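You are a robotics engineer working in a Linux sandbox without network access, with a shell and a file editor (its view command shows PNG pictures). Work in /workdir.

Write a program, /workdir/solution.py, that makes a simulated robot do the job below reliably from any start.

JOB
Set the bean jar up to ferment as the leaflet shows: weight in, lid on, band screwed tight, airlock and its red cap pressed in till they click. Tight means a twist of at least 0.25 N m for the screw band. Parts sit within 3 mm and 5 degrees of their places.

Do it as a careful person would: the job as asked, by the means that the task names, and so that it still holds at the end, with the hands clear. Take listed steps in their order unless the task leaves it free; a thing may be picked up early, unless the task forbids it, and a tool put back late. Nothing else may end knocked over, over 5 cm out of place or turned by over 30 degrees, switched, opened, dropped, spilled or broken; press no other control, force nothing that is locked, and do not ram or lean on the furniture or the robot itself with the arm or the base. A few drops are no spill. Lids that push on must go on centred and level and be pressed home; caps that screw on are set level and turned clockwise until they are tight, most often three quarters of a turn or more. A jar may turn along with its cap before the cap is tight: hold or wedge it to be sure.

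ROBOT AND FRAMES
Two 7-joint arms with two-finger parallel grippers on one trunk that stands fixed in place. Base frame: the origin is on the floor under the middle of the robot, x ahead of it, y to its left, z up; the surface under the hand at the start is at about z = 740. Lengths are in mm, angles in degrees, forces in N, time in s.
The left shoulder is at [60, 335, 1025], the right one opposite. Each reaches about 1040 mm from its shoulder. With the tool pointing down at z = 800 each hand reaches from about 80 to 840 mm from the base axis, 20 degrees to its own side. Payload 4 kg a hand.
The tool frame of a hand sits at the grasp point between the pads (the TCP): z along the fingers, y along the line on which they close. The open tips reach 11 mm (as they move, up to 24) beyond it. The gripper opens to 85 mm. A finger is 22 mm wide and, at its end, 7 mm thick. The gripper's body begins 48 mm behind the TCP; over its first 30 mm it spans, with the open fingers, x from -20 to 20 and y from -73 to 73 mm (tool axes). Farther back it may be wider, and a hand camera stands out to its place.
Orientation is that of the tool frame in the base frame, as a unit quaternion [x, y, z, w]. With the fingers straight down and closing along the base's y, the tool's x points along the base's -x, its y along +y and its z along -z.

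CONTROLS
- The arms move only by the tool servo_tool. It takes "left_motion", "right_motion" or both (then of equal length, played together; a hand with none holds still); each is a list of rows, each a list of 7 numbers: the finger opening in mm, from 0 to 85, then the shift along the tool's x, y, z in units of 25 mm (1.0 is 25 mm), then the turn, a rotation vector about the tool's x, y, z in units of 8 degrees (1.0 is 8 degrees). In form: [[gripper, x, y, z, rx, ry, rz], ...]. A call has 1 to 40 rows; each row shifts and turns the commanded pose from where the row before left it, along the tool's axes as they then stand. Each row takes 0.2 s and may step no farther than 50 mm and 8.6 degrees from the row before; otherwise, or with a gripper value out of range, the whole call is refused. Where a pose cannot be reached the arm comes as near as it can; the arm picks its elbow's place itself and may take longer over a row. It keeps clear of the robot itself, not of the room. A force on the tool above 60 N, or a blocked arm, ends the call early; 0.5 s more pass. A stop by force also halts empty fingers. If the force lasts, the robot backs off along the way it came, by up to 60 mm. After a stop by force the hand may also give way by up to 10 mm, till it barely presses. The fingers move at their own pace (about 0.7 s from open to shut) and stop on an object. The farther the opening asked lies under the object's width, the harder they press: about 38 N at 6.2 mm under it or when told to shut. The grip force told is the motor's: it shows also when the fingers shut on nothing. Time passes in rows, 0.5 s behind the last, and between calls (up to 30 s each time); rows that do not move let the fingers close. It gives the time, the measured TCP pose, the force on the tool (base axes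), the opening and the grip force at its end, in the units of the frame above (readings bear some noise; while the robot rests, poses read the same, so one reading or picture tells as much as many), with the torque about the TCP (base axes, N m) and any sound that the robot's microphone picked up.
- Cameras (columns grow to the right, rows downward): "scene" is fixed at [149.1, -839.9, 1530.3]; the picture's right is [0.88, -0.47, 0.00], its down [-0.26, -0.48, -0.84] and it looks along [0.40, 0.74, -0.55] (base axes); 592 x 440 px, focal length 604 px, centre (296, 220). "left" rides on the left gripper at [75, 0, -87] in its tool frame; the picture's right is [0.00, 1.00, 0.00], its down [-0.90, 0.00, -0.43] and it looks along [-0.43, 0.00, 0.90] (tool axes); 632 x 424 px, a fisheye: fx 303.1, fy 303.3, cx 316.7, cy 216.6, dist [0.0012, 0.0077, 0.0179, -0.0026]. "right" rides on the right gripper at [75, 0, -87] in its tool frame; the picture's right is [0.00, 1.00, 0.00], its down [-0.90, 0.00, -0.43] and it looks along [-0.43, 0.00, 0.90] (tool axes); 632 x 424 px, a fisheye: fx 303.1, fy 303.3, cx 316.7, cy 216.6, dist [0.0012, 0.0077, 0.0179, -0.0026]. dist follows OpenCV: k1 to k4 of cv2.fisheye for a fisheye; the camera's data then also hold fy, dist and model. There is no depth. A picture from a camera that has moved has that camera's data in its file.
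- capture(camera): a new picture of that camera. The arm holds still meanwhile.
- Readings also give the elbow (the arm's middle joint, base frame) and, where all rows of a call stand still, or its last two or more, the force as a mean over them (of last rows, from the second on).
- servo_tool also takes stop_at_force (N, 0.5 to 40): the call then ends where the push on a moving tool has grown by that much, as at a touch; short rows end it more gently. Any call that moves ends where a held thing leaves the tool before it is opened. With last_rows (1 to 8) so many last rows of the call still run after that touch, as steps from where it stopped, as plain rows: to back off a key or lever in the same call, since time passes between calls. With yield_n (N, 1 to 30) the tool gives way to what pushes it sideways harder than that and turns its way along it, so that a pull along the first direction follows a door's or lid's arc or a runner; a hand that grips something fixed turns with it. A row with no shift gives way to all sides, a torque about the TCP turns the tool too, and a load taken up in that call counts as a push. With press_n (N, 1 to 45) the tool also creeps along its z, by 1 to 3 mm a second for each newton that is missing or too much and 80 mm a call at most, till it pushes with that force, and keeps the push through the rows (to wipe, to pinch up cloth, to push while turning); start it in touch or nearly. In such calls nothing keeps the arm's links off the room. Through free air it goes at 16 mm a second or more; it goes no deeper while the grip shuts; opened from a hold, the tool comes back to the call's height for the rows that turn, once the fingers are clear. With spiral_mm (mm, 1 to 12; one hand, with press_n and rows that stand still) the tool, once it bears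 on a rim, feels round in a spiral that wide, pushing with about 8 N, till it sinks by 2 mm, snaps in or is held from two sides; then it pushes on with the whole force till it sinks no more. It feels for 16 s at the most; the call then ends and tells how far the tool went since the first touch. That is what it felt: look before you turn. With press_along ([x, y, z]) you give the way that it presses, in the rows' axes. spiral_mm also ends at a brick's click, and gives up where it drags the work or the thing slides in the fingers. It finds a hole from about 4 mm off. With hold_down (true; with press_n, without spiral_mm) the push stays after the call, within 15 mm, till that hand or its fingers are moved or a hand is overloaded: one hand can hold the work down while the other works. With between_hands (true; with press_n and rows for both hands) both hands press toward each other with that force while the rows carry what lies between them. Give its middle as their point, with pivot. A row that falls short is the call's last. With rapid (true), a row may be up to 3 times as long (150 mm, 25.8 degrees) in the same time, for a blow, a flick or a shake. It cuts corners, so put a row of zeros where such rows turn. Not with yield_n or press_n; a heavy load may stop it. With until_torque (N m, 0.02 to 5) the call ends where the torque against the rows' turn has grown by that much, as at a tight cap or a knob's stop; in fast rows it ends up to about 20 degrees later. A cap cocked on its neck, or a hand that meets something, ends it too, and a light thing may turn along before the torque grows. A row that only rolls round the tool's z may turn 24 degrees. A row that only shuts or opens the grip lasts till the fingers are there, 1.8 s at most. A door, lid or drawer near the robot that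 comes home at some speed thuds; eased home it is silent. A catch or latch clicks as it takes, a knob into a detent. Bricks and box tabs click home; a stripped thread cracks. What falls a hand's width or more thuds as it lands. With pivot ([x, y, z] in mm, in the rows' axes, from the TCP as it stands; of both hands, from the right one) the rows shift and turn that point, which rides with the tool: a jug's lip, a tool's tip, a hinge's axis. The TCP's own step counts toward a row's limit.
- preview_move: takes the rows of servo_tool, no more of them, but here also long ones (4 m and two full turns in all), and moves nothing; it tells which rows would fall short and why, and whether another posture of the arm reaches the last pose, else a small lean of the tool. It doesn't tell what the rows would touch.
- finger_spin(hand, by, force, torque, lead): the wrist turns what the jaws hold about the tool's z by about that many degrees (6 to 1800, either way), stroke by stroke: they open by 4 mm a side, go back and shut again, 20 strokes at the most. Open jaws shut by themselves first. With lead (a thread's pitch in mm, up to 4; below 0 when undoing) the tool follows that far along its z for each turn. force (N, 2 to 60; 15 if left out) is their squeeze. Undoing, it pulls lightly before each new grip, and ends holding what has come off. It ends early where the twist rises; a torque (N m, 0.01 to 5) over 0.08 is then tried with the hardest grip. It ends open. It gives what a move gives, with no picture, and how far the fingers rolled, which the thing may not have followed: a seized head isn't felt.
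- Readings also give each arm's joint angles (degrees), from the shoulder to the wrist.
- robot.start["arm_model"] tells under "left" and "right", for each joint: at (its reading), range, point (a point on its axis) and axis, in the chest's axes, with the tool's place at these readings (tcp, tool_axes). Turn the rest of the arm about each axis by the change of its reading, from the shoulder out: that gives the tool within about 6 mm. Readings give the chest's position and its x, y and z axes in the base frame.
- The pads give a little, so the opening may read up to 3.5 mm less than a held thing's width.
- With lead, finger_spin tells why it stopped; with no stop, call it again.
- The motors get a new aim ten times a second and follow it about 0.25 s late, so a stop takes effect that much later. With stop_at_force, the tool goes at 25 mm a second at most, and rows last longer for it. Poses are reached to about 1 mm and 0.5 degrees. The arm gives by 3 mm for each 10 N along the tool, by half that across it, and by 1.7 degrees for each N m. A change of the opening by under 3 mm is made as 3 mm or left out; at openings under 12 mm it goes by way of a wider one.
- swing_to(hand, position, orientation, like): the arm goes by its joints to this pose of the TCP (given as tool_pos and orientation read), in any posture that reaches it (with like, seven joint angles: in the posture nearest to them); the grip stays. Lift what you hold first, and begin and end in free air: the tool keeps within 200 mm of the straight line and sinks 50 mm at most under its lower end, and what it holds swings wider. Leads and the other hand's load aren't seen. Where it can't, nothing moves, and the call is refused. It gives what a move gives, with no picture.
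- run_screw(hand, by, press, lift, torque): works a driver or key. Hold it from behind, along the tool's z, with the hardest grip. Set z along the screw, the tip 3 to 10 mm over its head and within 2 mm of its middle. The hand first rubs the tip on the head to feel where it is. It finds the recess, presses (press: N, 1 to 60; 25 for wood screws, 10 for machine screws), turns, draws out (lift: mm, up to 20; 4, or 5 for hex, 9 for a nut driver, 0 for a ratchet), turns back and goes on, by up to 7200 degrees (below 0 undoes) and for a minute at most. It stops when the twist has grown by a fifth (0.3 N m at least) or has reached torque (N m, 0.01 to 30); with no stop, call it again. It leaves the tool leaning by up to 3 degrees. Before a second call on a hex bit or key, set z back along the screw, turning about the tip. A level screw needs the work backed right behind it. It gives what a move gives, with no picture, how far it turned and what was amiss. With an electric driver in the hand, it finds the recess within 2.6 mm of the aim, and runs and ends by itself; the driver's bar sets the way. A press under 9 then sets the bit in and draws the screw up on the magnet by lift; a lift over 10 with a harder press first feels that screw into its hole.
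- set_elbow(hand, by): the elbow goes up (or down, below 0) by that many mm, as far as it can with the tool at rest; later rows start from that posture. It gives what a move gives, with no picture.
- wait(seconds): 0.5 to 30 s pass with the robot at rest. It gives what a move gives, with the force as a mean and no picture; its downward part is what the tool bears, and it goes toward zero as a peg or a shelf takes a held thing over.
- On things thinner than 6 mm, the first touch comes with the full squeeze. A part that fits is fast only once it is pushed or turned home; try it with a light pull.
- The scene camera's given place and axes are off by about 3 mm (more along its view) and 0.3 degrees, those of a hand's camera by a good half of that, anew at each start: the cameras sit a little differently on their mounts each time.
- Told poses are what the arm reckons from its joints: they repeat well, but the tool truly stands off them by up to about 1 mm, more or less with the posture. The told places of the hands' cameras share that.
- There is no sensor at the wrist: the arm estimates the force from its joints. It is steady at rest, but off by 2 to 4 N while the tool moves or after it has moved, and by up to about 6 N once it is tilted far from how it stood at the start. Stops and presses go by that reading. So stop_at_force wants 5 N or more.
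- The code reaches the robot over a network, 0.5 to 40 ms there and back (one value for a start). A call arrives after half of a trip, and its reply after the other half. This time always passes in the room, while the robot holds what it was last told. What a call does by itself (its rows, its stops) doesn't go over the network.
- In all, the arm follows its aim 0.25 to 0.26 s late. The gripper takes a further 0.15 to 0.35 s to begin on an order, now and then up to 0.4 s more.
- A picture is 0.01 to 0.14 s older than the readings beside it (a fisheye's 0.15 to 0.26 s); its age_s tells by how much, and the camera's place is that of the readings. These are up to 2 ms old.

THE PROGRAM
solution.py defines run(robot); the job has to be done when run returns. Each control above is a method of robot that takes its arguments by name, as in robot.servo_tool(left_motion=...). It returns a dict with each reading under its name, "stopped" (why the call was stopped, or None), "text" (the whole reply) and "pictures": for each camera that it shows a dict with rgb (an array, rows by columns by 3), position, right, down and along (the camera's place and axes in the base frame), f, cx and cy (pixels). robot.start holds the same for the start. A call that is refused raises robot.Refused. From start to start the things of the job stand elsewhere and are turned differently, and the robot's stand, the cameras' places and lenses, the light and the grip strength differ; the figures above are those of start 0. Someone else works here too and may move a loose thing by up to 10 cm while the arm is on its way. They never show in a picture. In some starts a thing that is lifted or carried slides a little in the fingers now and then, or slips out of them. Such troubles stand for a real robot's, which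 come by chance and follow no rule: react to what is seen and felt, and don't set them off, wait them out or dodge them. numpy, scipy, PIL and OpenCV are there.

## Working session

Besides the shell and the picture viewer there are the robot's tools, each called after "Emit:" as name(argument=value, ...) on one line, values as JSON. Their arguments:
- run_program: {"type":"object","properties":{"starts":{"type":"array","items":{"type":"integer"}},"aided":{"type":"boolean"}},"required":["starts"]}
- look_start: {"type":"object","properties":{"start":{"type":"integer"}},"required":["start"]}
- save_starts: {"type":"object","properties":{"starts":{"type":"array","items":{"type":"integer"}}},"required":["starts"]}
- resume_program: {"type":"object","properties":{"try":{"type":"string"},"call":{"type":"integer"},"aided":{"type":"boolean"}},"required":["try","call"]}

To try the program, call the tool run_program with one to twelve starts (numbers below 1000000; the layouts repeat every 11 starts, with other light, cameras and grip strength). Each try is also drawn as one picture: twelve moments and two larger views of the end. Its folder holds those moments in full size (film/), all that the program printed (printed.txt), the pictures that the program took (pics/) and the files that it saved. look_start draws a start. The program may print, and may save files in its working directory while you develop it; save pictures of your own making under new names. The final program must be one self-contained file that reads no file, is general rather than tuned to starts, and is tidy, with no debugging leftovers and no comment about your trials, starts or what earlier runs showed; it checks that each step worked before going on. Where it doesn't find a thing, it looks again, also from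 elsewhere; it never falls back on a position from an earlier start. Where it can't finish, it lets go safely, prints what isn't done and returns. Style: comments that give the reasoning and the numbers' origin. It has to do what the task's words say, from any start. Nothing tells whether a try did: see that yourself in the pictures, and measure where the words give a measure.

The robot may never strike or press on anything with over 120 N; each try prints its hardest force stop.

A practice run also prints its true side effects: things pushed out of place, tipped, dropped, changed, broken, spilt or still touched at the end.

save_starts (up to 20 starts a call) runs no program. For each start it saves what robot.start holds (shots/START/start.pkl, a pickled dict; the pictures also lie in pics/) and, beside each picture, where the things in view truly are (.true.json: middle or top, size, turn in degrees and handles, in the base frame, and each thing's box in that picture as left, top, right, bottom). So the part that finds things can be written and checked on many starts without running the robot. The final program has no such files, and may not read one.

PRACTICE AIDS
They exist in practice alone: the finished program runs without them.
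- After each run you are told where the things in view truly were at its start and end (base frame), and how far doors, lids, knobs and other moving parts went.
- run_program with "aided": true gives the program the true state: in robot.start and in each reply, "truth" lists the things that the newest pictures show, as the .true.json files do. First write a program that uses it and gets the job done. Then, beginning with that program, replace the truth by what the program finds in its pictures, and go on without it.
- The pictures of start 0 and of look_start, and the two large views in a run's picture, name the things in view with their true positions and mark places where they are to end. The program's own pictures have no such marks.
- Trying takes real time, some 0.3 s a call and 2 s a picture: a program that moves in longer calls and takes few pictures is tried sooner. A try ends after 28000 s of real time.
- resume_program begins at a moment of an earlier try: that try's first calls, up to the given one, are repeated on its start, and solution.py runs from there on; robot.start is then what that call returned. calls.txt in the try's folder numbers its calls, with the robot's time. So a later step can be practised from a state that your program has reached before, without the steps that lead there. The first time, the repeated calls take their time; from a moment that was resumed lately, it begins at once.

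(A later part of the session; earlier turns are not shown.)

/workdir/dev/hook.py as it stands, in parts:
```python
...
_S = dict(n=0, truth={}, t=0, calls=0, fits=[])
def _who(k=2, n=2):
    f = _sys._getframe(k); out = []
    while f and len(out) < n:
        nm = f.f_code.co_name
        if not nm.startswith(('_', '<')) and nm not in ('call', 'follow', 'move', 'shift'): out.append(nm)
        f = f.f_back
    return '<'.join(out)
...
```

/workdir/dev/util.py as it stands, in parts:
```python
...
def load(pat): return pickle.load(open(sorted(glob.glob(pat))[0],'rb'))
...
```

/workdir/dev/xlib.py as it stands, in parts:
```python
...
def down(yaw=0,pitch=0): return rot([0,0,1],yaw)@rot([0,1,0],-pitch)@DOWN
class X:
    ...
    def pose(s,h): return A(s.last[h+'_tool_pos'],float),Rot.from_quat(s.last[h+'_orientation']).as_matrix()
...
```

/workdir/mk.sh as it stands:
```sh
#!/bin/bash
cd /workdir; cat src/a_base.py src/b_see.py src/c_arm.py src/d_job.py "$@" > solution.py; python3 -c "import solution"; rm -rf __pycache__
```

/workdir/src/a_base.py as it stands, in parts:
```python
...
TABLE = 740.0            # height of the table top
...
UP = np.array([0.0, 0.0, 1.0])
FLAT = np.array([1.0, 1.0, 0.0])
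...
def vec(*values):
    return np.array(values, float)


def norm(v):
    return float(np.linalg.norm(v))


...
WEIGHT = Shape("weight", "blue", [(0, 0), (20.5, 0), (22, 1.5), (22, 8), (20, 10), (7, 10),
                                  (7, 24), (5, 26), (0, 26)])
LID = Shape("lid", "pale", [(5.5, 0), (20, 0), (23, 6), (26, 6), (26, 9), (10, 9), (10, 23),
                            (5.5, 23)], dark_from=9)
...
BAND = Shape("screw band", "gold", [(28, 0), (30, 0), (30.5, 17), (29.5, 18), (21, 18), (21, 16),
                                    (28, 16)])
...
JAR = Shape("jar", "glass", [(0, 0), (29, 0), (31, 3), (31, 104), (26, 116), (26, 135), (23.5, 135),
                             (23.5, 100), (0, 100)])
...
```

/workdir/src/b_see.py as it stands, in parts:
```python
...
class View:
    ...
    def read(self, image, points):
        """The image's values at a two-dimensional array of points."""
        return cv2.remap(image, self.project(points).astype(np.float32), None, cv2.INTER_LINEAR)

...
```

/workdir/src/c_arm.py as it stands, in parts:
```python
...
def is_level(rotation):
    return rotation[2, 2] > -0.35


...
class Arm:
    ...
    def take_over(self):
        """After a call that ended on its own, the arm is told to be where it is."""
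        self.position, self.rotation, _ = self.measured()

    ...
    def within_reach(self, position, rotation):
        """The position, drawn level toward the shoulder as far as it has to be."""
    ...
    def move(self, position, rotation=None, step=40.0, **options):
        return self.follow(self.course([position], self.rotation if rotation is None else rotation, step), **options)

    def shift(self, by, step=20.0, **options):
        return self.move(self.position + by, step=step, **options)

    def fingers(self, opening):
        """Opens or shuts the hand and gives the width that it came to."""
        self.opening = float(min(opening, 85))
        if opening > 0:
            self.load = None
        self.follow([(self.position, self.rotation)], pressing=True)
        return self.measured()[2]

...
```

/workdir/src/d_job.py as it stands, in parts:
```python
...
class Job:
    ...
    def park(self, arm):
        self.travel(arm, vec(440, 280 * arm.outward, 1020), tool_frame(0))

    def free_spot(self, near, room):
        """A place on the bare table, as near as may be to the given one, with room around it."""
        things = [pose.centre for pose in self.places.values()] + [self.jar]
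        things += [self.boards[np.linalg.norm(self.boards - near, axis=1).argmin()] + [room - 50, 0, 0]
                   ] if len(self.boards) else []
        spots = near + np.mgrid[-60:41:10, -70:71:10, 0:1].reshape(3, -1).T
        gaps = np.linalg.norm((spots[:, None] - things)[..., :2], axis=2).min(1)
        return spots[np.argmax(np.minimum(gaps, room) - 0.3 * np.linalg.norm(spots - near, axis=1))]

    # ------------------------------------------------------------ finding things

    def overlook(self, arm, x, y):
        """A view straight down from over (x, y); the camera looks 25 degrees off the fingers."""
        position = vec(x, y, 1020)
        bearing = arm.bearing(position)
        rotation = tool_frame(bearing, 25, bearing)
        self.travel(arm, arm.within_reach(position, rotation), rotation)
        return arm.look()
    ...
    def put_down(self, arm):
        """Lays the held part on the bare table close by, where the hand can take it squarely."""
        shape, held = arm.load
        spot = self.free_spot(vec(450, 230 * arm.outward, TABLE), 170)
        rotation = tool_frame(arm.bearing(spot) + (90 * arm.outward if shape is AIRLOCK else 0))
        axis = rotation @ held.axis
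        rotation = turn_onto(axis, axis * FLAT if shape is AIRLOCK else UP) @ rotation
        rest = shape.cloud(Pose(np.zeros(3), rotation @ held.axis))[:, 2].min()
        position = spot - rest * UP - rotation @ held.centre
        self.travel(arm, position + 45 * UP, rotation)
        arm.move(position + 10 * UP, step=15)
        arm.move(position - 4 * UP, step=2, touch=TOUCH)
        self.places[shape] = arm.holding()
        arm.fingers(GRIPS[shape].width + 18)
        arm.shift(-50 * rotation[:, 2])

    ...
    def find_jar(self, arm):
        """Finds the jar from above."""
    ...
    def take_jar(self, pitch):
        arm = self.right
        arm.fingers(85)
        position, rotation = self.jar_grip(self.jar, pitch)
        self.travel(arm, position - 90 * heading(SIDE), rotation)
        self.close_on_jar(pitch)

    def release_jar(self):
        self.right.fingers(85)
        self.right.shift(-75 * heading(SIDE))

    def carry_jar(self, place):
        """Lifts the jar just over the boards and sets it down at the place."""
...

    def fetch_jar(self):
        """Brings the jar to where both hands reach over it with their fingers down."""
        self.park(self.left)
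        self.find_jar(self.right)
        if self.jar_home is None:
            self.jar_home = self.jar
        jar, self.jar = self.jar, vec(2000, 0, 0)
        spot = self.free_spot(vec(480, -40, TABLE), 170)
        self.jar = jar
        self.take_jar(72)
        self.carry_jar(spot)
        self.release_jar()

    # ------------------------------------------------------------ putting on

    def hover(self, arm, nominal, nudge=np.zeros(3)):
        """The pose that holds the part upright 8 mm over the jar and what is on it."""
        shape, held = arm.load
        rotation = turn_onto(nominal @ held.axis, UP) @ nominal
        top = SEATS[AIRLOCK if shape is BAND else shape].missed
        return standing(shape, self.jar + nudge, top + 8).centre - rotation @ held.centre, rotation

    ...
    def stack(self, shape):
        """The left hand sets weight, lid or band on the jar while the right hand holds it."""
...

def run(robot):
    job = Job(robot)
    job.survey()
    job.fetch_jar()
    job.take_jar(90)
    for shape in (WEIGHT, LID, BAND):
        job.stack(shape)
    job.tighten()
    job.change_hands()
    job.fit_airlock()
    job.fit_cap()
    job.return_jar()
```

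View /workdir/runs/024_start9/film.png

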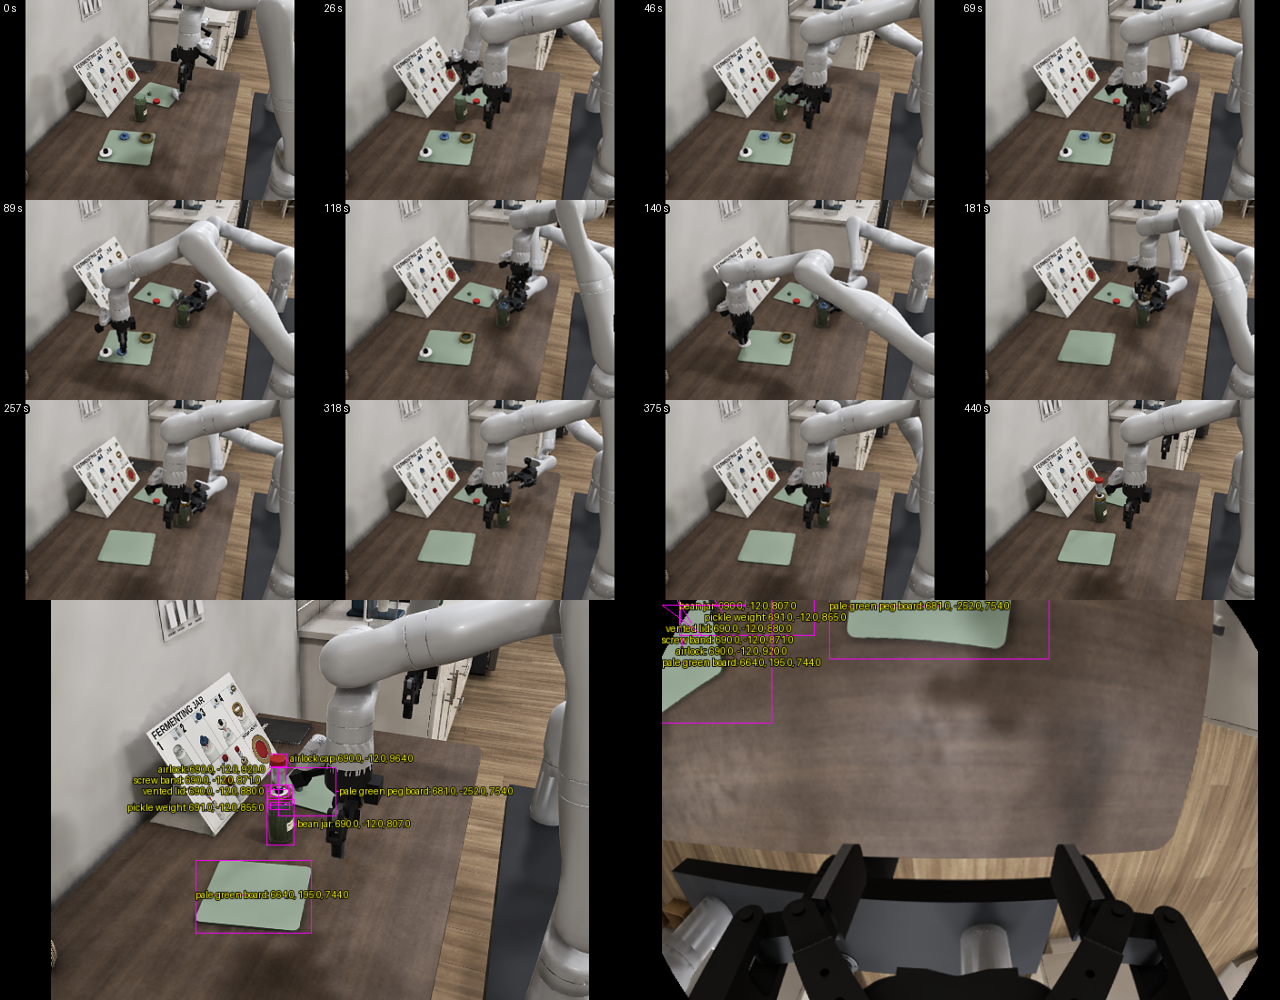

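```bash
cd /workdir && python3 - <<'E'
p='src/d_job.py'; s=open(p).read()
a=s.index("    def fetch_jar("); b=s.index("    # ------------------------------------------------------------ putting on")
s=s[:a]+'''    def fetch_jar(self):
        """Brings the jar to where both hands reach over it with their fingers down."""
        self.park(self.left)
        self.find_jar(self.right)
        if self.jar_home is None:
            self.jar_home = self.jar
        spot = self.free_spot(vec(480, -40, TABLE), [])
        if norm((spot - self.jar) * FLAT) > 25:
            self.take_jar(72)
            self.carry_jar(spot)
            self.release_jar()
        self.take_jar(90)

'''+s[b:]
a=s.index("    def free_spot("); b=s.index("    # ------------------------------------------------------------ finding things")
s=s[:a]+'''    def free_spot(self, near, others):
        """A place on the bare table, near the given one, with room for a hand around it."""
        spots = near + np.mgrid[-60:41:10, -70:71:10, 0:1].reshape(3, -1).T
        room = np.zeros(len(spots))
        for points, wanted in (([pose.centre for pose in self.places.values()] + others, 170), (self.boards, 60)):
            if len(points):
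                room = np.minimum(room, np.linalg.norm((spots[:, None] - points)[..., :2], axis=2).min(1) - wanted)
        return spots[np.argmax(room - 0.3 * np.linalg.norm(spots - near, axis=1))]

'''+s[b:]
s=s.replace("vec(450, 230 * arm.outward, TABLE), 170)","vec(450, 230 * arm.outward, TABLE), [self.jar])")
a=s.index("def run(robot):")
s=s[:a].rstrip()+'''

    def back_off(self, arm):
        """Gets the hand out of wherever a step has left it."""
        arm.take_over()
        if arm.load and arm.load[0] is JAR:
            return
        if is_level(arm.rotation):
            if not arm.load:
                arm.fingers(85)
            arm.shift(30 * UP * bool(arm.load) - 60 * arm.rotation[:, 2] * FLAT)
        else:
            arm.move(arm.within_reach(arm.position + 45 * UP, arm.rotation), step=10)
            if not arm.load:
                arm.fingers(85)


def run(robot):
    job = Job(robot)
    steps = [(job.survey, job.left), (job.fetch_jar, job.right), (lambda: job.stack(WEIGHT), job.left),
             (lambda: job.stack(LID), job.left), (lambda: job.stack(BAND), job.left), (job.tighten, job.left),
             (job.change_hands, job.right), (job.fit_airlock, job.right), (job.fit_cap, job.right),
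             (job.return_jar, job.right)]
    for step, arm in steps:
        for attempt in range(3):
            try:
                step()
                break
            except Trouble:
                job.back_off(arm)
        else:
            print("GAVE UP")
            return
    print("DONE")
'''
open(p,'w').write(s)
p='dev/hook.py'; s=open(p).read()
s=s.replace("def _who(","_logf = []\n_print0 = print\ndef print(*a):\n    if not _logf: _logf.append(open('log.txt', 'w', buffering=1))\n    t = ' '.join(map(str, a)); _logf[0].write(t + '\\n')\n    if any(w in t for w in ('TROUBLE', 'CRASH', 'END t', 'GAVE', 'DONE', 'Not done', 'Done')): _print0(t[-900:] if 'CRASH' in t else t[:150])\ndef _who(",1)
open(p,'w').write(s)
E
cat > lg.sh <<'E'
#!/bin/bash
# lg.sh run pattern before after
f=$(ls -d /workdir/runs/$(printf %03d $1)_*)/log.txt
grep -E -B${3:-0} -A${4:-0} "$2" $f | cut -c1-${5:-175}
E
chmod +x lg.sh; ./mk.sh dev/hook.py
```

```text
(no output)
```

Emit:
run_program(starts=[0,1,2,3,4,5], aided=true)

```text
start 0: the program ran to its end; ended at 460 s after 295 calls; force stops 0; side effects: none; picture: runs/025_start0/film.png
truly, at the start (base frame, mm): bean jar middle [660.0, -24.0, 807.0], turned -70.0 degrees; pickle weight middle [619.0, 216.0, 761.0], turned -174.0 degrees; vented lid middle [674.0, 282.0, 759.0], turned 83.0 degrees; screw band middle [584.0, 119.0, 755.0], turned -170.0 degrees; airlock middle [653.0, -143.0, 764.0], turned -107.0 degrees; airlock cap middle [732.0, -229.0, 755.0], turned -171.0 degrees; pale green peg board middle [685.0, -196.0, 754.0], turned -95.0 degrees; pale green board middle [698.0, 182.0, 744.0], turned -99.0 degrees
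truly, at the end (base frame, mm): bean jar middle [661.0, -23.0, 807.0], turned -69.0 degrees; pickle weight middle [660.0, -23.0, 855.0], turned 175.0 degrees; vented lid middle [660.0, -24.0, 880.0], turned 63.0 degrees; screw band middle [661.0, -23.0, 871.0], turned -35.0 degrees; airlock middle [660.0, -24.0, 920.0], turned -112.0 degrees; pale green peg board middle [685.0, -196.0, 754.0], turned -95.0 degrees; pale green board middle [698.0, 182.0, 744.0], turned -99.0 degrees
DONE
END t 460 calls 295 pics 52

start 1: the program ran to its end; ended at 416 s after 264 calls; force stops 0; side effects: none; picture: runs/025_start1/film.png
truly, at the start (base frame, mm): bean jar middle [657.0, -65.0, 807.0], turned -110.0 degrees; pickle weight middle [725.0, 83.0, 761.0], turned -40.0 degrees; vented lid middle [785.0, 192.0, 759.0], turned 16.0 degrees; screw band middle [577.0, 122.0, 757.0], turned 121.0 degrees; airlock middle [648.0, -342.0, 764.0], turned 165.0 degrees; airlock cap middle [740.0, -255.0, 755.0], turned 86.0 degrees; pale green board middle [689.0, 114.0, 744.0], turned -93.0 degrees; pale green peg board middle [655.0, -258.0, 754.0], turned -102.0 degrees
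truly, at the end (base frame, mm): bean jar middle [659.0, -63.0, 807.0], turned -111.0 degrees; pickle weight middle [659.0, -64.0, 855.0], turned -39.0 degrees; vented lid middle [659.0, -64.0, 880.0], turned -3.0 degrees; screw band middle [659.0, -63.0, 872.0], turned -77.0 degrees; airlock middle [659.0, -64.0, 921.0], turned -100.0 degrees; airlock cap middle [659.0, -64.0, 964.0], turned 77.0 degrees; pale green peg board middle [655.0, -258.0, 754.0], turned -102.0 degrees; pale green board middle [689.0, 114.0, 744.0], turned -93.0 degrees
DONE
END t 416 calls 264 pics 50

start 2: the program ran to its end; ended at 437 s after 281 calls; force stops 0; side effects: none; picture: runs/025_start2/film.png
truly, at the start (base frame, mm): bean jar middle [729.0, -91.0, 807.0], turned -74.0 degrees; pickle weight middle [770.0, 90.0, 761.0], turned -16.0 degrees; vented lid middle [627.0, 19.0, 756.0], turned -161.0 degrees; screw band middle [669.0, 142.0, 757.0], turned 18.0 degrees; airlock middle [743.0, -195.0, 764.0], turned -109.0 degrees; airlock cap middle [708.0, -350.0, 755.0], turned 172.0 degrees
truly, at the end (base frame, mm): bean jar middle [729.0, -88.0, 807.0], turned -73.0 degrees; pickle weight middle [730.0, -89.0, 855.0], turned -10.0 degrees; vented lid middle [729.0, -88.0, 880.0], turned 161.0 degrees; screw band middle [729.0, -88.0, 871.0], turned -162.0 degrees; airlock middle [729.0, -88.0, 920.0], turned -103.0 degrees; airlock cap middle [729.0, -88.0, 964.0], turned 172.0 degrees; pale green peg board middle [730.0, -272.0, 754.0], turned -94.0 degrees; pale green board middle [746.0, 110.0, 744.0], turned -90.0 degrees
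DONE
END t 437 calls 281 pics 53

start 3: the program ran to its end; ended at 461 s after 292 calls; force stops 0; side effects: none; picture: runs/025_start3/film.png
truly, at the start (base frame, mm): bean jar middle [675.0, -85.0, 807.0], turned -100.0 degrees; pickle weight middle [702.0, 56.0, 761.0], turned -118.0 degrees; vented lid middle [761.0, 174.0, 759.0], turned -16.0 degrees; screw band middle [581.0, 15.0, 755.0], turned -164.0 degrees; airlock middle [677.0, -331.0, 764.0], turned 150.0 degrees; airlock cap middle [600.0, -197.0, 755.0], turned 26.0 degrees; pale green peg board middle [647.0, -282.0, 754.0], turned -97.0 degrees
truly, at the end (base frame, mm): bean jar middle [675.0, -83.0, 807.0], turned -102.0 degrees; pickle weight middle [675.0, -83.0, 855.0], turned -122.0 degrees; vented lid middle [675.0, -83.0, 880.0], turned -24.0 degrees; screw band middle [675.0, -83.0, 871.0], turned -30.0 degrees; airlock middle [675.0, -83.0, 920.0], turned -100.0 degrees; airlock cap middle [675.0, -83.0, 964.0], turned 15.0 degrees; pale green peg board middle [647.0, -282.0, 754.0], turned -97.0 degrees; pale green board middle [697.0, 91.0, 744.0], turned -92.0 degrees
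  61.3 #34 TROUBLE sight_jar<close_on_jar: the jar is not where it was
  93.9 #53 TROUBLE sight_jar<close_on_jar: the jar is not where it was
DONE
END t 460 calls 292 pics 54

start 4: the program ran to its end; ended at 501 s after 328 calls; force stops 0; side effects: none; picture: runs/025_start4/film.png
truly, at the start (base frame, mm): bean jar middle [661.0, -13.0, 807.0], turned -105.0 degrees; pickle weight middle [766.0, 251.0, 761.0], turned 171.0 degrees; vented lid middle [582.0, 176.0, 759.0], turned 99.0 degrees; screw band middle [727.0, 125.0, 757.0], turned 172.0 degrees; airlock middle [710.0, -279.0, 764.0], turned 137.0 degrees; airlock cap middle [793.0, -138.0, 752.0], turned -126.0 degrees
truly, at the end (base frame, mm): bean jar middle [661.0, -12.0, 807.0], turned -102.0 degrees; pickle weight middle [662.0, -12.0, 855.0], turned 162.0 degrees; vented lid middle [661.0, -13.0, 880.0], turned 114.0 degrees; screw band middle [661.0, -12.0, 871.0], turned -13.0 degrees; airlock middle [661.0, -13.0, 920.0], turned -54.0 degrees; airlock cap middle [661.0, -13.0, 964.0], turned -143.0 degrees; pale green peg board middle [676.0, -231.0, 754.0], turned -96.0 degrees; pale green board middle [680.0, 164.0, 744.0], turned -79.0 degrees
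 276.5 #169 TROUBLE travel<travel: the right arm was stopped: stopped in row 9 (right hand): the held thing left the tool; the commanded pose is now t
 291.3 #176 TROUBLE feel<inspect: the hand has no hold on the airlock
DONE
END t 501 calls 328 pics 63

start 5: the program ran to its end; ended at 100 s after 63 calls; force stops 0; side effects: ferment jar is still touched; ferment weight is still touched; picture: runs/025_start5/film.png
truly, at the start (base frame, mm): bean jar middle [710.0, -114.0, 807.0], turned -80.0 degrees; pickle weight middle [864.0, 28.0, 759.0], turned -165.0 degrees; vented lid middle [710.0, 179.0, 759.0], turned 178.0 degrees; screw band middle [682.0, 24.0, 757.0], turned -164.0 degrees; airlock middle [711.0, -376.0, 764.0], turned 42.0 degrees; airlock cap middle [781.0, -325.0, 755.0], turned 180.0 degrees; pale green peg board middle [742.0, -282.0, 754.0], turned -89.0 degrees
truly, at the end (base frame, mm): bean jar middle [479.0, -41.0, 808.0], turned -80.0 degrees; pickle weight middle [491.0, 209.0, 915.0], turned -180.0 degrees; vented lid middle [710.0, 179.0, 759.0], turned 178.0 degrees; screw band middle [682.0, 24.0, 757.0], turned -164.0 degrees; airlock middle [711.0, -376.0, 764.0], turned 42.0 degrees; airlock cap middle [781.0, -325.0, 755.0], turned 180.0 degrees; pale green board middle [746.0, 110.0, 744.0], turned -90.0 degrees; pale green peg board middle [742.0, -282.0, 754.0], turned -89.0 degrees
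  93.5 #58 TROUBLE travel<put_down: the left arm did not get where it was sent
  96.0 #60 TROUBLE travel<put_down: the left arm did not get where it was sent
  98.5 #62 TROUBLE travel<put_down: the left arm did not get where it was sent
GAVE UP
END t 100 calls 63 pics 13
```

```bash
cd /workdir && wc -l src/*.py dev/hook.py && cat src/a_base.py && cat mk.sh lg.sh last.sh && cat dev/hook.py
```

```text
  206 src/a_base.py
  364 src/b_see.py
  250 src/c_arm.py
  571 src/d_job.py
   84 dev/hook.py
 1475 total
"""Sets a jar of beans up to ferment: weight, lid, screw band, airlock, red cap.

Lengths are in mm, angles in degrees, forces in N; places are in the base frame.
"""
from collections import namedtuple

import cv2
import numpy as np
from scipy.ndimage import gaussian_filter1d, uniform_filter1d
from scipy.spatial.transform import Rotation

TABLE = 740.0            # height of the table top
BOARD = TABLE + 8        # top of the two boards that the parts lie on
UP = np.array([0.0, 0.0, 1.0])
FLAT = np.array([1.0, 1.0, 0.0])

# A round thing's place: its middle and its axis, from its foot to its top.
Pose = namedtuple("Pose", "centre axis")


class Trouble(Exception):
    """A step did not work out; the message says how."""


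# ---------------------------------------------------------------- geometry

def vec(*values):
    return np.array(values, float)


def norm(v):
    return float(np.linalg.norm(v))


def unit(v):
    return v / (np.linalg.norm(v, axis=-1, keepdims=True) + 1e-12)


def angle(a, b):
    return float(np.degrees(np.arccos(np.clip(unit(a) @ unit(b), -1, 1))))


def heading(azimuth):
    return vec(np.cos(np.radians(azimuth)), np.sin(np.radians(azimuth)), 0)


def azimuth_of(v):
    return float(np.degrees(np.arctan2(v[1], v[0])))


def turn(axis, degrees):
    return Rotation.from_rotvec(unit(axis) * np.radians(degrees)).as_matrix()


def turn_onto(a, b):
    """The smallest rotation that takes direction a to direction b."""
    return turn(np.cross(a, b), angle(a, b))


def frame_of(axis):
    """A right-handed frame (in columns) whose z is the given axis."""
    x = unit(np.cross(np.eye(3)[np.argmin(np.abs(axis))], axis))
    return np.column_stack([x, np.cross(axis, x), axis])


def tool_frame(camera_side, lean=0.0, toward=0.0):
    """Fingers down with the camera (the tool's x) on the side of one azimuth,
    then leaned so that the fingers point toward another."""
    x = heading(camera_side)
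    return turn(heading(toward - 90), lean) @ np.column_stack([x, np.cross(-UP, x), -UP])


def ramp(x, zero, one):
    return np.clip((x - zero) / (one - zero), 0, 1)


# ---------------------------------------------------------------- the hand

def tip_reach(opening):
    """How far the finger tips reach past the TCP: 11 open and 24 shut, on the
    arc of the 57 mm links that carry them."""
    return -32.85 + np.sqrt(57.15 ** 2 - (opening / 2 - 5.85) ** 2)


def hand_boxes(opening):
    """The hand as boxes (low corner, high corner) in the tool frame, camera last."""
    y, z = opening / 2, tip_reach(opening)
    finger = [(11, y, y + 7.5, z - 38, z),                    # pad
              (7.5, y + 7, y + 13, z - 40, z - 6),            # its backing
              (20, y + 1, y + 30, -75, z - 38),               # knuckle
              (14, y + 20, min(73, y + 56), -90, z - 45)]     # outer link
    boxes = []
    for half, inner, outer, back, front in finger:
        boxes += [[(-half, inner, back), (half, outer, front)],
                  [(-half, -outer, back), (half, -inner, front)]]
    boxes += [[(-20, -45, -70), (20, 45, -58)],               # palm
              [(-38, -45, -170), (38, 45, -68)],              # body
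              [(-57, -20, -120), (-30, 20, -80)],             # cable block
              [(-46, -46, -340), (46, 46, -150)],             # wrist
              [(30, -46, -170), (83, 46, -133)],              # housing behind the camera
              [(35, -16, -114), (99, 16, -79)]]               # camera
    return np.array(boxes, float)


def box_points(boxes):
    """Points spread over the boxes, 12 mm apart at most."""
    grids = [np.meshgrid(*[np.linspace(a, b, int((b - a) / 12) + 2) for a, b in zip(*box)])
             for box in boxes]
    return np.vstack([np.stack(grid, -1).reshape(-1, 3) for grid in grids])


# ---------------------------------------------------------------- the things

class Shape:
    """A solid of revolution. Its outline lists (radius, height) anticlockwise from
    the foot. Above dark_from it is black."""

    def __init__(self, name, colour, outline, dark_from=np.inf):
        self.name, self.colour = name, colour
        self.corners = np.array(outline, float)
        self.radius, self.height = self.corners.max(0)
        self.corners[:, 1] -= self.height / 2
        self.dark_from = dark_from - self.height / 2
        self.faces = np.roll(self.corners, -1, 0) - self.corners
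        self.normals = unit(self.faces[:, ::-1] * [1, -1])
        self.dark = self.corners[:, 1] + self.faces[:, 1] / 2 > self.dark_from
        # The section, in 0.1 mm cells, is shrunk a little: a ray that only
        # grazes the surface must count as free.
        cells = np.round((self.corners + [0, self.height / 2 + 1]) * 10).astype(np.int32)
        section = np.zeros((int(self.height * 10) + 21, int(self.radius * 10) + 11), np.uint8)
        self.section = cv2.erode(cv2.fillPoly(section, [cells], 1), np.ones((7, 7))) > 0
        rings = [(i, a) for i, (r, _) in enumerate(self.corners) if r > 0
                 for a in np.linspace(0, 2 * np.pi, max(16, int(r * 2.5)), endpoint=False)]
        self.ring, self.ring_angle = (np.array(column) for column in zip(*rings))
        walls = [(i, t) for i, face in enumerate(self.faces) if face[1] > 0.9
                 for t in np.linspace(0, 1, 2 * int(norm(face) / 2.5 + 1) + 1)[1::2]]
        self.wall, self.wall_part = (np.array(column) for column in zip(*walls))

    @staticmethod
    def spin(flat, angles):
        return np.column_stack([flat[:, 0] * np.cos(angles), flat[:, 0] * np.sin(angles), flat[:, 1]])

    def inside(self, points):
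        r = (np.hypot(points[..., 0], points[..., 1]) * 10).astype(int)
        h = ((points[..., 2] + self.height / 2 + 1) * 10).astype(int)
        rows, columns = self.section.shape
        return self.section[np.clip(h, 0, rows - 1), np.minimum(r, columns - 1)]

    def edges(self, eye):
        """The edges seen from eye, all in the shape's own frame: points, directions
        across the edge (away from its face), whether that face is black, and
        whether the other side has another colour."""
        # Rings, where two faces meet.
        i, a = self.ring, self.ring_angle
        points = self.spin(self.corners[i], a)
        after, before = (np.sum(self.spin(self.normals[j], a) * (eye - points), 1) > 0
                         for j in (i, i - 1))
        into_face = self.spin(np.where(after[:, None], self.faces[i], -self.faces[i - 1]), a)
        across = unit(np.cross(np.column_stack([-np.sin(a), np.cos(a), 0 * a]), eye - points))
        across *= -np.sign(np.sum(across * into_face, 1))[:, None]
        keep = after | before
        found = [(points[keep], across[keep], self.dark[np.where(after, i, i - 1)][keep],
                  (after & before)[keep], (self.dark[i] != self.dark[i - 1])[keep])]
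        # Flanks, where the line of sight grazes a wall.
        flat = self.corners[self.wall] + self.faces[self.wall] * self.wall_part[:, None]
        normal = self.normals[self.wall]
        cos = (flat[:, 0] - normal[:, 1] * (eye[2] - flat[:, 1]) / normal[:, 0]) / (norm(eye[:2]) + 1e-9)
        keep = np.abs(cos) < 1
        no = np.zeros(keep.sum(), bool)
        for side in (1, -1):
            a = np.arctan2(eye[1], eye[0]) + side * np.arccos(cos[keep])
            found.append((self.spin(flat[keep], a), self.spin(normal[keep], a),
                          self.dark[self.wall][keep], no, no))
        points, across, dark, crease, two_tone = (np.concatenate(column) for column in zip(*found))
        steps = np.arange(1, np.hypot(2 * self.radius, self.height), 1.5)[:, None]
        toward_eye = unit(eye - points)[:, None] * steps
        seen = ~self.inside(points[:, None] + toward_eye).any(1)
        behind = (points + 0.7 * across)[:, None] - toward_eye
        hit = self.inside(behind)
        hit_dark = behind[np.arange(len(points)), hit.argmax(1), 2] > self.dark_from + 0.1
        contrast = np.where(crease, two_tone, ~hit.any(1) | (hit_dark != dark))
        return points[seen], across[seen], dark[seen], contrast[seen]

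    def cloud(self, pose):
        """Points on the surface, 4 mm apart, for keeping the hand clear of it."""
        flat = np.vstack([corner + face * t for corner, face in zip(self.corners, self.faces)
                          for t in np.arange(0, 1, 4 / norm(face))])
        angles = np.linspace(0, 2 * np.pi, int(self.radius * 1.5), endpoint=False)
        points = self.spin(np.repeat(flat, len(angles), 0), np.tile(angles, len(flat)))
        return pose.centre + points @ frame_of(pose.axis).T


# The outlines were measured in close side views of the parts.
WEIGHT = Shape("weight", "blue", [(0, 0), (20.5, 0), (22, 1.5), (22, 8), (20, 10), (7, 10),
                                  (7, 24), (5, 26), (0, 26)])
LID = Shape("lid", "pale", [(5.5, 0), (20, 0), (23, 6), (26, 6), (26, 9), (10, 9), (10, 23),
                            (5.5, 23)], dark_from=9)
GROMMET = Shape("grommet", "dark", [(5.5, 0), (10, 0), (10, 14), (5.5, 14)])
BAND = Shape("screw band", "gold", [(28, 0), (30, 0), (30.5, 17), (29.5, 18), (21, 18), (21, 16),
                                    (28, 16)])
AIRLOCK = Shape("airlock", "pale", [(0, 0), (4.5, 0), (4.5, 17.5), (8, 17.5), (8, 30.5), (16, 38.5),
                                    (16, 93), (14, 93), (14, 40), (0, 40)])
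CAP = Shape("red cap", "red", [(17, 0), (19, 0), (19, 14), (18, 15), (0, 15), (0, 13), (17, 13)])
JAR = Shape("jar", "glass", [(0, 0), (29, 0), (31, 3), (31, 104), (26, 116), (26, 135), (23.5, 135),
                             (23.5, 100), (0, 100)])
PEG = Shape("peg", "dark", [(0, 0), (11, 0), (11, 20), (0, 20)])
#!/bin/bash
cd /workdir; cat src/a_base.py src/b_see.py src/c_arm.py src/d_job.py "$@" > solution.py; python3 -c "import solution"; rm -rf __pycache__
#!/bin/bash
# lg.sh run pattern before after
f=$(ls -d /workdir/runs/$(printf %03d $1)_*)/log.txt
grep -E -B${3:-0} -A${4:-0} "$2" $f | cut -c1-${5:-175}
#!/bin/bash
cut -c1-${2:-260} $(ls -d /workdir/runs/*|tail -1)/printed.txt | head -${1:-60}


# ======== development hook (not part of the final program)
import pickle as _pk, traceback as _tb, sys as _sys, time as _time
np.set_printoptions(linewidth=250, formatter={'float_kind': lambda x: '%.1f' % x})
_NM = {WEIGHT: 'pickle weight', LID: 'vented lid', BAND: 'screw band', CAP: 'airlock cap', AIRLOCK: 'airlock', JAR: 'bean jar', GROMMET: 'vented lid'}
_S = dict(n=0, truth={}, t=0, calls=0, fits=[])
_logf = []
_print0 = print
def print(*a):
    if not _logf: _logf.append(open('log.txt', 'w', buffering=1))
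    t = ' '.join(map(str, a)); _logf[0].write(t + '\n')
    if any(w in t for w in ('TROUBLE', 'CRASH', 'END t', 'GAVE', 'DONE', 'Not done', 'Done')): _print0(t[-900:] if 'CRASH' in t else t[:150])
def _who(k=2, n=2):
    f = _sys._getframe(k); out = []
    while f and len(out) < n:
        nm = f.f_code.co_name
        if not nm.startswith(('_', '<')) and nm not in ('call', 'follow', 'move', 'shift'): out.append(nm)
        f = f.f_back
    return '<'.join(out)
_call0 = Arm.call
def _call(self, control, **a):
    r = _call0(self, control, **a); _S['t'] = r.get('time', _S['t']); _S['calls'] += 1
    tr = r.get('truth')
    if tr and control == 'capture':
        for t in (tr.get('things', tr) if isinstance(tr, dict) else tr): _S['truth'][t['name']] = dict(t, when=_S['n'])
    if (r.get('stopped') and not (a.get('stop_at_force') and 'as was asked' in r['stopped'] and _who(n=1) in ('put_on', 'carry_jar', 'put_down'))) or r.get('heard') or control in ('finger_spin', 'set_elbow'):
        print('%6.1f #%d %s %s %s pos %s F %s w %s J %s | %s | %s %s' % (_S['t'], _S['calls'], self.side[0], control, _who(), self.reading('tool_pos'), self.reading('contact_force'), self.measured()[2], self.reading('joint angles').round().astype(int).tolist(), (r.get('stopped') or '').replace('the force on the tool changed by as much as was asked', 'TOUCH')[:60], r.get('heard') or '', r.get('fingers rolled') or ''))
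    return r
Arm.call = _call
_look0 = Arm.look
def _look(self):
    v = _look0(self); v.n = _S['n']
    v.truth = {k: t for k, t in _S['truth'].items() if t['when'] == v.n}
    pic = dict(v.picture); pic['rgb'] = cv2.imencode('.png', pic['rgb'])[1]
    _pk.dump(dict(pic=pic, hands=v.hands, mount=self.mount, cast=self.cast, truth=v.truth, who=_who(), side=self.side, load=self.load and (self.load[0].name, tuple(self.load[1]))), open('v%03d.pkl' % v.n, 'wb'))
    _S['n'] += 1
    return v
Arm.look = _look
def _err(shape, f, views):
    t = None
    for v in views: t = getattr(v, 'truth', {}).get(_NM.get(shape), t)
    if not t: return ''
    return 'err %s' % (f.centre - np.array(t['centre'], float)) + (' tt %s' % t['tilt'] if t.get('tilt') not in (0, 90) else '')
_fit0 = fit
def fit(shape, guess, views, shift, tilt, axes=np.eye(3)):
    f = _fit0(shape, guess, views, shift, tilt, axes)
    print('%6.1f   fit%d %-7s %s v%s s %.2f c %s d %s tilt %.1f %s' % (_S['t'], len(_S['fits']), shape.name[-7:], _who(), [getattr(v, 'n', -1) for v in views], f.support, f.centre, f.centre - guess.centre, angle(f.axis, UP), _err(shape, f, views)))
    _S['fits'].append(dict(shape=[k for k, s in globals().items() if s is shape][0], guess=(guess.centre, guess.axis), views=[getattr(v, 'n', -1) for v in views], eyes=[v.eye for v in views], shift=shift, tilt=tilt, axes=axes, fit=tuple(f), who=_who()))
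    return f
_find0 = Plan.find
def _find(self, shape, *a, **k):
    f = _find0(self, shape, *a, **k)
    if f.support > 0.6 or _who(n=1) != 'locate': print('%6.1f   find %-7s %s s %.2f c %s %s' % (_S['t'], shape.name[-7:], _who(n=2), f.support, f.centre, _err(shape, f, self.views)))
    return f
Plan.find = _find
_plan0 = Job.plan_grasp
def _plan(self, arm, shape, pose, *a):
    t = _time.process_time(); r = _plan0(self, arm, shape, pose, *a)
    print('%6.1f   grasp %s pos %s cam az %.0f lean %.0f askew %.0f open %.0f (%.1f s)' % (_S['t'], shape.name, r[0], azimuth_of(r[1][:, 0]), angle(r[1][:, 2], -UP), angle(pose.axis @ r[1], GRIPS[shape].axis), r[2], _time.process_time() - t))
    return r
Job.plan_grasp = _plan
_shift0 = Arm.shift
def _shift(self, by, *a, **k):
    if _who(n=1) == 'put_on':
        job = _sys._getframe(1).f_locals['self']
        before = foot_of(self.load[0], self.holding()) - job.jar * FLAT
        r = _shift0(self, by, *a, **k)
        if k.get('touch'): print('%6.1f   DESCENT %s foot %s -> %s' % (_S['t'], self.load[0].name, before, foot_of(self.load[0], self.holding()) - job.jar * FLAT))
        return r
    r = _shift0(self, by, *a, **k)
    if _who(n=1) == 'press': print('       press', self.reading('tool_pos'), self.reading('contact_force'))
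    return r
Arm.shift = _shift
def _init(self, *a):
    Exception.__init__(self, *a); print('%6.1f #%d TROUBLE %s: %s' % (_S['t'], _S['calls'], _who(), a[0]))
Trouble.__init__ = _init
_run0 = run
def run(robot):
    try: _run0(robot)
    except Trouble: pass
    except Exception: print('CRASH', _tb.format_exc()[-1200:])
    finally:
        _pk.dump(_S['fits'], open('fits.pkl', 'wb')); print('END t %.0f calls %d pics %d' % (_S['t'], _S['calls'], _S['n']))
```

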